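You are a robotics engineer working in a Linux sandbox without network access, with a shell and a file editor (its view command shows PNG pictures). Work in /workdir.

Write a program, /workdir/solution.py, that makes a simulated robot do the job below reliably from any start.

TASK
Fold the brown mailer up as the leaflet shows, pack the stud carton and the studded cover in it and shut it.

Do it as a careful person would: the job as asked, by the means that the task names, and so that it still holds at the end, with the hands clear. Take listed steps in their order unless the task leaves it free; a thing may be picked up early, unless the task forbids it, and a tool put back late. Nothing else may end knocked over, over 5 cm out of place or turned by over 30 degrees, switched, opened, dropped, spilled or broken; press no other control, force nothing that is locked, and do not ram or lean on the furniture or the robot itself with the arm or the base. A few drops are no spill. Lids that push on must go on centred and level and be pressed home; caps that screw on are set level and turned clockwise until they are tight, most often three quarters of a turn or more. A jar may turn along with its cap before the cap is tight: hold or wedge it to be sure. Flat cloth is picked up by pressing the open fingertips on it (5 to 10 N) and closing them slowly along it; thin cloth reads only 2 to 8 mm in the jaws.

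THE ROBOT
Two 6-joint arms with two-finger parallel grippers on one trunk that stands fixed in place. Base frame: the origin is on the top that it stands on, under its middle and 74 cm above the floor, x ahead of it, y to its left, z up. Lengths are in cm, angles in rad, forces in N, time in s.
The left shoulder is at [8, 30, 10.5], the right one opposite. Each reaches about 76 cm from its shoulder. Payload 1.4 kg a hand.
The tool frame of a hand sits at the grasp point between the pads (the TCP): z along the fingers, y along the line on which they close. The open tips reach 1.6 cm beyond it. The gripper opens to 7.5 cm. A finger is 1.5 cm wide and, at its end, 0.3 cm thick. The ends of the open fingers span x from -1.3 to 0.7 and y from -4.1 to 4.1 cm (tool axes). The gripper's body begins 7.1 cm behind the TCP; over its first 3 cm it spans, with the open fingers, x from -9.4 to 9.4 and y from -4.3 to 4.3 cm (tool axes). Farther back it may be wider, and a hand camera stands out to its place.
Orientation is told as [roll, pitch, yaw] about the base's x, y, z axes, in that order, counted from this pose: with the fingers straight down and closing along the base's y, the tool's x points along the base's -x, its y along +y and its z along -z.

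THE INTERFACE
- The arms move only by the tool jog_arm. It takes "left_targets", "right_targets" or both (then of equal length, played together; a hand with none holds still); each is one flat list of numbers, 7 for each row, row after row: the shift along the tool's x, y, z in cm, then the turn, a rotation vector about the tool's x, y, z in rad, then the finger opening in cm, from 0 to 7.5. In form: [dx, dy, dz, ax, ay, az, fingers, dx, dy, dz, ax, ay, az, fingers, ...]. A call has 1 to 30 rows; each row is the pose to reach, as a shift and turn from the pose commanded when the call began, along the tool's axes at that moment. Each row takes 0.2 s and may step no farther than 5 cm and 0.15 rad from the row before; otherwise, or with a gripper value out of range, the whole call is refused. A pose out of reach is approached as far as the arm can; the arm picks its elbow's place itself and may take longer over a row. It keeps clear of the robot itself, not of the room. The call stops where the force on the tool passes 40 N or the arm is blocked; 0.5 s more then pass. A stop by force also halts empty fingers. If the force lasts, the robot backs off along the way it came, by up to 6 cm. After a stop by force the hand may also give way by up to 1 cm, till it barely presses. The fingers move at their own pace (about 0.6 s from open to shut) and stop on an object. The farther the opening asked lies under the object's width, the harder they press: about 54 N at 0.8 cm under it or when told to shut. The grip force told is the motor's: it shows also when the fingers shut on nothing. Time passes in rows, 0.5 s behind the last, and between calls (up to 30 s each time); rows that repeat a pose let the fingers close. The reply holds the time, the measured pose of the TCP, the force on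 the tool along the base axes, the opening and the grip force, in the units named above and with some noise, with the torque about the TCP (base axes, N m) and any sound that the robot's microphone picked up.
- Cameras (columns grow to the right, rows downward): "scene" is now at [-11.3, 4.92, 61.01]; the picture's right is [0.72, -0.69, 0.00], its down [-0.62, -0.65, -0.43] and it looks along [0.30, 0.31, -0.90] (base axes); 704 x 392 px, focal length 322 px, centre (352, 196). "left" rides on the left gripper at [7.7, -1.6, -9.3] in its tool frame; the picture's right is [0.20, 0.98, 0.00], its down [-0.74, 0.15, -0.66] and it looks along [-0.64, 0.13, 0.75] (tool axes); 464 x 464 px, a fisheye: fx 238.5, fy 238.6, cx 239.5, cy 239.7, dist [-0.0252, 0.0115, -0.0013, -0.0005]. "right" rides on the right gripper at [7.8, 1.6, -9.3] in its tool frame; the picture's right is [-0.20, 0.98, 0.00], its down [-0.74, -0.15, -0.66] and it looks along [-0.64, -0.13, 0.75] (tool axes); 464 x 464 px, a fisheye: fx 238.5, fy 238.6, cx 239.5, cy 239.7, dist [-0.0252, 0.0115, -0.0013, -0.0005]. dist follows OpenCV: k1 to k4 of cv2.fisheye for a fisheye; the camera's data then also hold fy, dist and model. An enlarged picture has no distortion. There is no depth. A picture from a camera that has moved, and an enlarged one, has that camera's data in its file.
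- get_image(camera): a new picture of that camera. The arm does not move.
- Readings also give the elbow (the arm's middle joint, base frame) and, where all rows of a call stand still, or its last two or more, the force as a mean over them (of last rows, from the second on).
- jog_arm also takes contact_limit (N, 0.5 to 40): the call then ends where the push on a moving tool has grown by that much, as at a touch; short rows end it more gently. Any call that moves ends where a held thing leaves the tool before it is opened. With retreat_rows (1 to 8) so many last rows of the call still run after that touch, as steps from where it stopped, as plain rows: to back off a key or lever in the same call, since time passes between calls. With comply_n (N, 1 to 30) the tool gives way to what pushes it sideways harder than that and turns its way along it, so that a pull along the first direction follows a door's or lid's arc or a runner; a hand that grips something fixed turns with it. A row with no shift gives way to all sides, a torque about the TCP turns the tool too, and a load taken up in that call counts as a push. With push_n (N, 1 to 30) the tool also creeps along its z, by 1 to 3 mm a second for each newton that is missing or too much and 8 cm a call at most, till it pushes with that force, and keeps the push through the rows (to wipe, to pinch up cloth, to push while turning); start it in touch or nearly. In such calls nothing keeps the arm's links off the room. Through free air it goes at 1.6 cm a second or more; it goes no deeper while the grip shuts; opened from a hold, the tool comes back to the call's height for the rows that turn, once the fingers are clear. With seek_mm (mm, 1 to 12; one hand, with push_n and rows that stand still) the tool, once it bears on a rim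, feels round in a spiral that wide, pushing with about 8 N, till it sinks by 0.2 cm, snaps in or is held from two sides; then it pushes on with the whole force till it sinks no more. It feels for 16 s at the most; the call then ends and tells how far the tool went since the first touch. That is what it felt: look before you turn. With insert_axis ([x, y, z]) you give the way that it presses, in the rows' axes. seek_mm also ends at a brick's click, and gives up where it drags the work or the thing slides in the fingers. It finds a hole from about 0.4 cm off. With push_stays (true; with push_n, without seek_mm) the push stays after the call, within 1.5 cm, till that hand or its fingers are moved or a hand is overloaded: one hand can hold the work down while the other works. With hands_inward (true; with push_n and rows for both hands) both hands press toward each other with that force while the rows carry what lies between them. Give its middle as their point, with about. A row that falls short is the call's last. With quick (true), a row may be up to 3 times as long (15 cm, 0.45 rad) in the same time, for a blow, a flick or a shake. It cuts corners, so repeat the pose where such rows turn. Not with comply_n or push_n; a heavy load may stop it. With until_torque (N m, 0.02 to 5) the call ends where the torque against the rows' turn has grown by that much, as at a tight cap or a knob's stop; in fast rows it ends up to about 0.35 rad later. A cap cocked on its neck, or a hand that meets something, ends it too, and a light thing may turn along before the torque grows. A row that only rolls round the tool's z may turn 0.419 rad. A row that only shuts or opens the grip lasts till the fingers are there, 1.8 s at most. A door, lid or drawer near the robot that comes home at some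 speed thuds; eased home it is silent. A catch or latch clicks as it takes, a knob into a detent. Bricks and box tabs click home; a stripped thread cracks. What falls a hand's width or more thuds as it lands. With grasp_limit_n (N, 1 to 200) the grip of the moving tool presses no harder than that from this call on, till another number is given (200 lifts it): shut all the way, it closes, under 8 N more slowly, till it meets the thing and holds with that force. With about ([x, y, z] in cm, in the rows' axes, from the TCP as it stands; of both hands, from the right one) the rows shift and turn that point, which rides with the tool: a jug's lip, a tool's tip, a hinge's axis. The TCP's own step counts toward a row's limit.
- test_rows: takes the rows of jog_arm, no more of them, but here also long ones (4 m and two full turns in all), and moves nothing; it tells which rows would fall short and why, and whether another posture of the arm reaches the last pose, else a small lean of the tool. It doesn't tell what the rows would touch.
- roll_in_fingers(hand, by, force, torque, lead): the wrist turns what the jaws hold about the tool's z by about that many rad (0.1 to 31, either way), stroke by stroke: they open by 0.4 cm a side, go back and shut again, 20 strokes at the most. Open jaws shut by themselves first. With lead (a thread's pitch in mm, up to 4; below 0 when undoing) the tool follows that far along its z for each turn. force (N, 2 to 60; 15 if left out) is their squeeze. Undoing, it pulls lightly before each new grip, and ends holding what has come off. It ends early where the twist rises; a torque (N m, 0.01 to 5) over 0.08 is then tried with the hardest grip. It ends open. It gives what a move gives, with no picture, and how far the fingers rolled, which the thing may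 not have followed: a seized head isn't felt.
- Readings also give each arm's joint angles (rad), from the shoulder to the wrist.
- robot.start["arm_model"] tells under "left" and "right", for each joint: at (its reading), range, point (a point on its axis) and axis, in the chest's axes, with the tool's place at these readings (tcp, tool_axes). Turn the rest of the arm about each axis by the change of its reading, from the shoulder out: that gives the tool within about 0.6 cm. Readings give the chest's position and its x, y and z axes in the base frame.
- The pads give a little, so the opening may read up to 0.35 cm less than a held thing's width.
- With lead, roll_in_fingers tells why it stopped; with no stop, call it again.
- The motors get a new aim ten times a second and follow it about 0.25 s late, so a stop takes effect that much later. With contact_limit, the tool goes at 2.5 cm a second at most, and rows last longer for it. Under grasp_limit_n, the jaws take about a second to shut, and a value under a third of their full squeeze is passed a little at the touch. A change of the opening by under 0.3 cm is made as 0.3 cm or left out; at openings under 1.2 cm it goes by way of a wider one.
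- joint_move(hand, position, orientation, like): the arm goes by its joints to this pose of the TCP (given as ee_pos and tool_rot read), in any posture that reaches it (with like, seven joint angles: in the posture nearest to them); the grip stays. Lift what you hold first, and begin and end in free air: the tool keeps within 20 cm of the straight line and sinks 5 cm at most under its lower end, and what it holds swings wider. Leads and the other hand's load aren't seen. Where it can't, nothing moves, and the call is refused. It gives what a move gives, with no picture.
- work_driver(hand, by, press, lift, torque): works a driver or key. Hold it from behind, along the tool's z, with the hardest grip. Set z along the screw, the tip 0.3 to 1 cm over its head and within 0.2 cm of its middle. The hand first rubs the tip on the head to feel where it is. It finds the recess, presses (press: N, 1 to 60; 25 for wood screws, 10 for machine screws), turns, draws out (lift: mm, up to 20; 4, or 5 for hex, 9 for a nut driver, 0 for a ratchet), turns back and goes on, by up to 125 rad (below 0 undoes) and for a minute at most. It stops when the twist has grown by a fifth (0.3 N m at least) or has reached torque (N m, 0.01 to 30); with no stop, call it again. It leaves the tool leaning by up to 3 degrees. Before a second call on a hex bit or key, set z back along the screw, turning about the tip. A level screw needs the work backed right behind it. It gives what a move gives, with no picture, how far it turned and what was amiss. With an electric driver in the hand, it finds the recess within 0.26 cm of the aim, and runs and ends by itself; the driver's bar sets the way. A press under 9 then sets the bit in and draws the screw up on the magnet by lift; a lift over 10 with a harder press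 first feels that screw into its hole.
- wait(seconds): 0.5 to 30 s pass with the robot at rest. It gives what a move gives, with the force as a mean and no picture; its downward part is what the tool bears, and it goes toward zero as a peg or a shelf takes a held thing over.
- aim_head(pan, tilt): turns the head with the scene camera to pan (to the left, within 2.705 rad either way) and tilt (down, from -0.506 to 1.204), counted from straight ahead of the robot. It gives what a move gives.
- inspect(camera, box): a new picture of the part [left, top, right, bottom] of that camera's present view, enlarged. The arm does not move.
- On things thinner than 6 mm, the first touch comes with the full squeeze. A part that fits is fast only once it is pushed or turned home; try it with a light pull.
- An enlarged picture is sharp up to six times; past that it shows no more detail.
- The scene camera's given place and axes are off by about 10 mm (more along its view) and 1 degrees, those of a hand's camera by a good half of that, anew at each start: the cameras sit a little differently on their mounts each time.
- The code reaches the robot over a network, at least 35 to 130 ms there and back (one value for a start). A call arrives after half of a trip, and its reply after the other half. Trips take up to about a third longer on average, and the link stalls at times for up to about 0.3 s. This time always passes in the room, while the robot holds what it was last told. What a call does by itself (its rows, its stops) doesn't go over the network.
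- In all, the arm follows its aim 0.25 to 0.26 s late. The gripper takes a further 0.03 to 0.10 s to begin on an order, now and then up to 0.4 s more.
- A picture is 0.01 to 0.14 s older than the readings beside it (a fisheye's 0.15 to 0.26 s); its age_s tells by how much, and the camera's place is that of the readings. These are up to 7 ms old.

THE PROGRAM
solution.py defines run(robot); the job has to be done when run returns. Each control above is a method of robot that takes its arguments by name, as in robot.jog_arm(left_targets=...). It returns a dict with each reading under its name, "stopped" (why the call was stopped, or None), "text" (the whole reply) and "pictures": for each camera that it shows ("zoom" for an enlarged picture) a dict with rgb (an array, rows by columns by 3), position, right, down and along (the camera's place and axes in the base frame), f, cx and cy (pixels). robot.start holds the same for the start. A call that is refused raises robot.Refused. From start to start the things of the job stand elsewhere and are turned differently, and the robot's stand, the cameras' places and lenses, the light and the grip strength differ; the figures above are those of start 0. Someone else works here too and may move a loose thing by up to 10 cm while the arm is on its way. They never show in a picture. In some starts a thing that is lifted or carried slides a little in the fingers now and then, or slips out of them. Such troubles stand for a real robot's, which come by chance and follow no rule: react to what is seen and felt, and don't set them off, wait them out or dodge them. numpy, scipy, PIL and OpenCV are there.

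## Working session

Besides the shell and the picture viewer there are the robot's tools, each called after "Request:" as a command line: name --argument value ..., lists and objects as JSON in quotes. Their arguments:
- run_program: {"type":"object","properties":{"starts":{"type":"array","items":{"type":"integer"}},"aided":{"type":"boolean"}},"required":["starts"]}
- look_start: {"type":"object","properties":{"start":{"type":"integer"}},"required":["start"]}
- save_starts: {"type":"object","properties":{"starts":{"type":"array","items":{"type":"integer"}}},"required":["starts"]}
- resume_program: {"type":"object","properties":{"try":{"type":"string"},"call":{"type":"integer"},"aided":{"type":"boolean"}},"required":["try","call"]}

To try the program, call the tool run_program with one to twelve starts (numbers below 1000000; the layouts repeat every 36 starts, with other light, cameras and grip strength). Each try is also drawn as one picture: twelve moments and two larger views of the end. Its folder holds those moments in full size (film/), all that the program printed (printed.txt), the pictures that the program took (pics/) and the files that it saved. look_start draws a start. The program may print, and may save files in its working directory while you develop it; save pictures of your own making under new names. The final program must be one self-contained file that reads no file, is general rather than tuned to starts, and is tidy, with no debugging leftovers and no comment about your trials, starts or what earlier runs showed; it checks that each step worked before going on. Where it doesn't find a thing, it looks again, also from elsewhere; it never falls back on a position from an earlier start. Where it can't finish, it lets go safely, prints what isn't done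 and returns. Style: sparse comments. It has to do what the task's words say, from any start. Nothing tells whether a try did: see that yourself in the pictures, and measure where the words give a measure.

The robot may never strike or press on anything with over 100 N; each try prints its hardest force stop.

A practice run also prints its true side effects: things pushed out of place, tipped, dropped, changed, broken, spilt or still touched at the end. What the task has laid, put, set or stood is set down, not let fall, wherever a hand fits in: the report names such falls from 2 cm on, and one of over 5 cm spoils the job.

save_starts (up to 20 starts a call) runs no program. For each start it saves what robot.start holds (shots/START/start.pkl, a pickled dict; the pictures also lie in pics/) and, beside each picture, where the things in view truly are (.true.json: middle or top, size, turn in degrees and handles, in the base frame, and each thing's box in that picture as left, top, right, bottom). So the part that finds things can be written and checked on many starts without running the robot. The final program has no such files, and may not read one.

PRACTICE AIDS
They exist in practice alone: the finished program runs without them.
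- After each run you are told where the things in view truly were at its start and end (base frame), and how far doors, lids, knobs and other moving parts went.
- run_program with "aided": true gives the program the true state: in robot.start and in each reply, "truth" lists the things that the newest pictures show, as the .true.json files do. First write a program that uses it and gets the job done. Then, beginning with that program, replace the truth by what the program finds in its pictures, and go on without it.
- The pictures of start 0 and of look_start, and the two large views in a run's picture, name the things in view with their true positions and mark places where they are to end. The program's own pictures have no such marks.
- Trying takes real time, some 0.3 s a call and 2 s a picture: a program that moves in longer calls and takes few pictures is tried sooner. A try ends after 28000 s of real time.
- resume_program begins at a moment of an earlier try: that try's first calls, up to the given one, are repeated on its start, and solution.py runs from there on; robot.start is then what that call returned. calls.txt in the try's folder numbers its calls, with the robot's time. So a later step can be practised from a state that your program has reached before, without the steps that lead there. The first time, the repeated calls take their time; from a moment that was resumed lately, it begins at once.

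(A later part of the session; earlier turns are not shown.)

View /workdir/dev/sheet111.png

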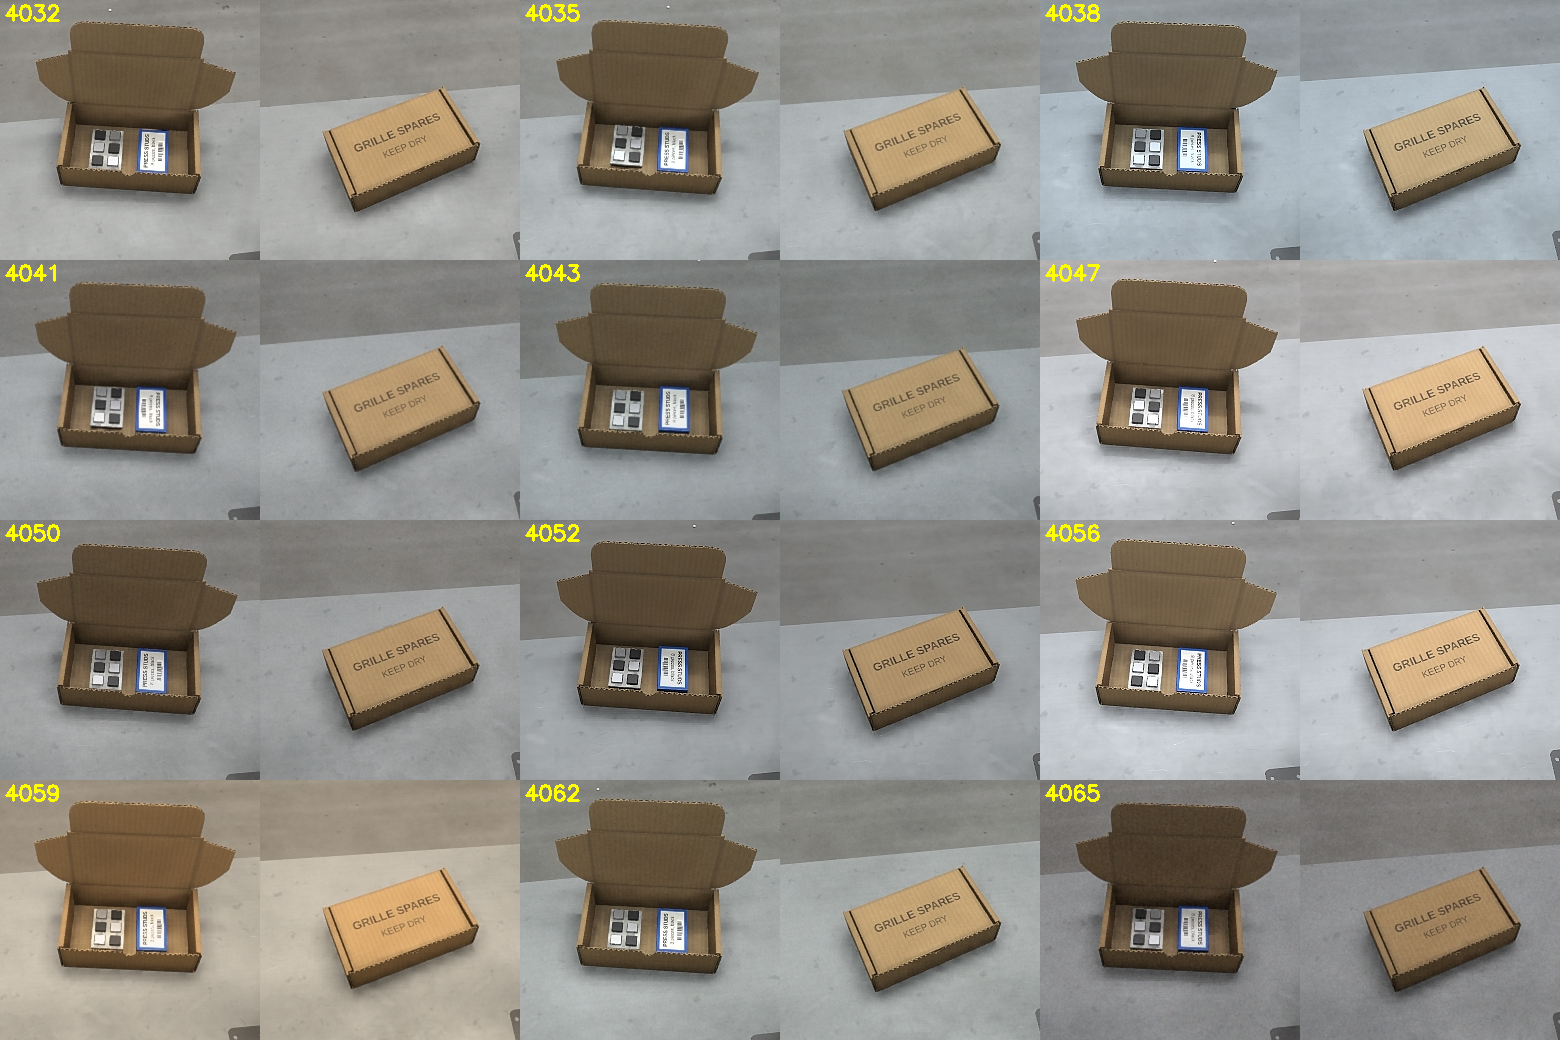

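```bash
cd /workdir; ls runs/111_start4050; python - <<'E'
for st in (4050,4047):
    L=[l.split() for l in open(f'/workdir/runs/111_start{st}/calls.txt') if l[0].isdigit()]
    out=[];n=0;t0=0
    for l in L:
        if l[3]=='jog_arm': n+=1; continue
        if n: out.append(f'j{n}')
        n=0
        out.append({'inspect':f'I[{l[0]}@{float(l[1]):.0f}]','wait':'w','get_image':'g','aim_head':'a'}.get(l[3],l[3]))
    print(st,' '.join(out).replace('j1 w g ','s').replace('j2 w g ','s'))
E
ls runs/111_start4050/pics | grep png | tr '\n' ' ' | cut -c1-1500
```

```text
calls.txt
film
film.png
pics
printed.txt
solution.py
4050 j2 a g a g ssssssssssj1 I[39@64] I[40@64] j1 a g I[44@68] j1 a g I[48@72] a g I[51@76] a g I[54@78] j22 I[77@126] I[78@126] sj10 a g I[94@155] a g I[97@157] j10 a g I[110@177] j14 I[125@205] j12 I[138@231] j10 I[149@253] j10 I[160@275] j8 I[169@293] I[170@294] a g ssssssssssssssj1 I[217@364] I[218@366] j9 I[228@385] j2 I[231@395] j8 w j3 I[244@435] j1 I[246@440] j2 I[249@446] j1 w j1 I[253@459] j1 I[255@462] j13 w j4 I[274@510] j1 I[276@515] j2 I[279@523] j8 w j9 w j2 I[301@568] j2 I[304@576] j1 I[306@581] j2 I[309@588] j8 w j9 w j2 I[331@633] j1 I[333@636] j8 w j2 I[345@660] j2 I[348@667] j1 I[350@674] j2 I[353@682] j8 w j2 I[365@706] j1 I[367@708] j8 I[376@726] j6 w j1 w j2 w j6 I[395@775] j1 I[397@782] j2 I[400@788] j8 I[409@806] j6 w j1 w j9 I[428@855] j1 I[430@859] j8 w j1 w j2 w j1 w j12 I[459@930] j2 I[462@937] a g I[465@939] sj12 a g I[483@972] a g I[486@974] I[487@974] I[488@974] a g I[491@978] sj12 a g I[509@1010] a g I[512@1013] I[513@1013] j1 I[515@1017] j2 I[518@1025] j6 w j4 I[530@1060] j1 I[532@1063] j6 w j3 I[543@1096] j1 I[545@1099] j6 w j2 I[555@1128] j2 I[558@1135] j1 I[560@1142] j2 I[563@1151] j6 w j2 I[573@1181] j1 I[575@1183] j2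 I[578@1190] j2 I[581@1198] j17 w j3 I[603@1237] j1 I[605@1243] j1 w j2 I[610@1258]
4047 j2 a g a g ssssssssssj1 I[39@59] I[40@60] j1 a g I[44@64] j1 a g I[48@67] a g I[51@72] a g I[54@74] j22 I[77@120] sj10 a g I[93@147] a g I[96@149] sj10 a g I[112@177] a g I[115@180] j13 a g I[131@202] j7 I[139@216] j13 I[153@244] j10 I[164@266] j10 I[175@288] j9 I[185@307] I[186@307] a g ssssssssssssssj1 I[233@379] I[234@380] j9 I[244@400] j2 I[247@409] j8 w j3 I[260@449] j1 I[262@454] j2 I[265@460] j1 w j1 I[269@472] j1 I[271@476] j13 w j4 I[290@523] j1 I[292@528] j2 I[295@535] j8 w j9 w j2 I[317@580] j2 I[320@587] j1 I[322@592] j2 I[325@599] j8 w j9 w j2 I[347@644] j1 I[349@647] j8 w j2 I[361@672] j2 I[364@679] j1 I[366@686] j2 I[369@693] j8 w j2 I[381@717] j1 I[383@719] j8 I[392@737] j6 w j1 w j9 I[411@783] j1 I[413@788] j8 w j1 w j2 w j1 w j8 I[438@848] j2 I[441@856] a g I[444@858] sj12 a g I[462@890] a g I[465@892] I[466@892] I[467@892] a g I[470@896] sj12 a g I[488@927] a g I[491@930] I[492@931] j1 I[494@935] j2 I[497@944] j6 w j4 I[509@979] j1 I[511@981] j6 w j3 I[522@1014] j1 I[524@1016] j6 w j2 I[534@1046] j2 I[537@1052] j1 I[539@1060] j2 I[542@1068] j6 w j2 I[552@1097] j1 I[554@1100] j2 I[557@1106] j2 I[560@1114] j17 w j3 I[582@1153] j1 I[584@1158] j1 w j2 I[589@1174]
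000_left.png 000_right.png 000_scene.png 005_scene.png 007_scene.png 010_left.png 014_left.png 017_left.png 021_left.png 025_left.png 031_right.png 035_right.png 038_right.png 042_right.png 046_right.png 048_zoom.png 049_zoom.png 053_scene.png 054_zoom.png 057_scene.png 058_zoom.png 060_scene.png 061_zoom.png 063_scene.png 064_zoom.png 094_zoom.png 095_zoom.png 098_left.png 113_scene.png 114_zoom.png 116_scene.png 117_zoom.png 131_scene.png 132_zoom.png 149_zoom.png 164_zoom.png 177_zoom.png 189_zoom.png 200_zoom.png 201_zoom.png 203_scene.png 206_left.png 209_left.png 212_left.png 216_left.png 219_left.png 222_left.png 225_left.png 230_right.png 233_right.png 236_right.png 239_right.png 243_right.png 246_right.png 249_right.png 251_zoom.png 252_zoom.png 263_zoom.png 267_zoom.png 281_zoom.png 283_zoom.png 287_zoom.png 291_zoom.png 293_zoom.png 314_zoom.png 316_zoom.png 319_zoom.png 343_zoom.png 346_zoom.png 348_zoom.png 352_zoom.png 375_zoom.png 377_zoom.png 390_zoom.png 393_zoom.png 395_zoom.png 398_zoom.png 411_zoom.png 413_zoom.png 423_zoom.png 443_zoom.png 445_zoom.png 448_zoom.png 458_zoom.png 478_zoom.png 480_zoom.png 510_zoom.png 514_zoom.png 516_scene.png 517_zoom.png 520_left.png 534_scene.png 535_zoom.png 537_scene.png 538_zoom.png 539_zoom.png 540_zoom.png 542_scene.png 543_zoom.png 546_left.png 560_scene.png 561_zoom.png 563_scene.png 564_zoom.png 565_zoom.png 567_zoom.png 570_zoom.png 582_zoom.png 584_zoom.png 596_zoom.png 598_zoom.png 609_zoom.png 612_zoom.png 6
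```

View /workdir/runs/111_start4050/film.png

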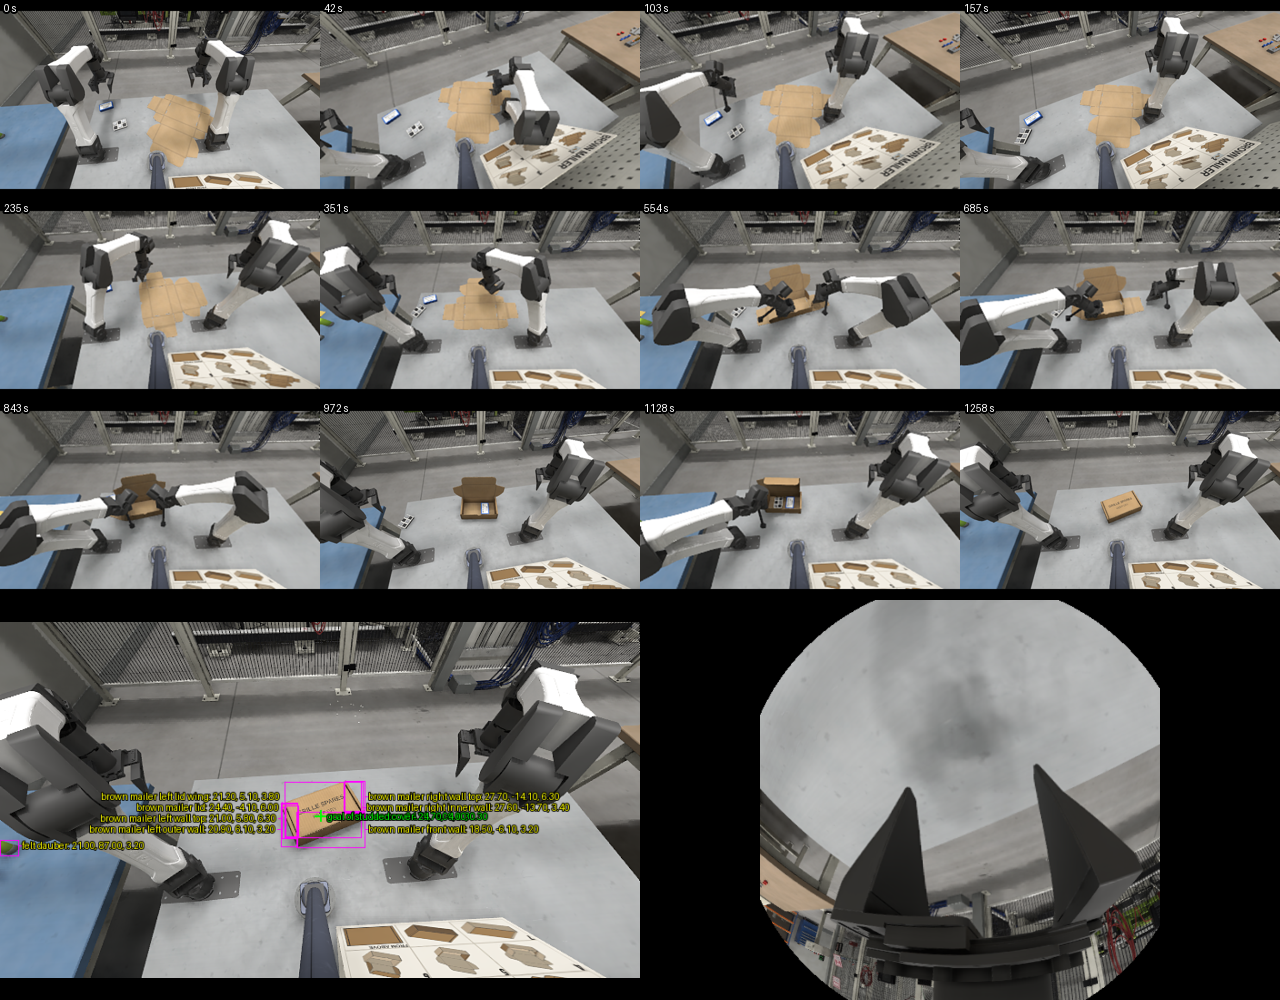

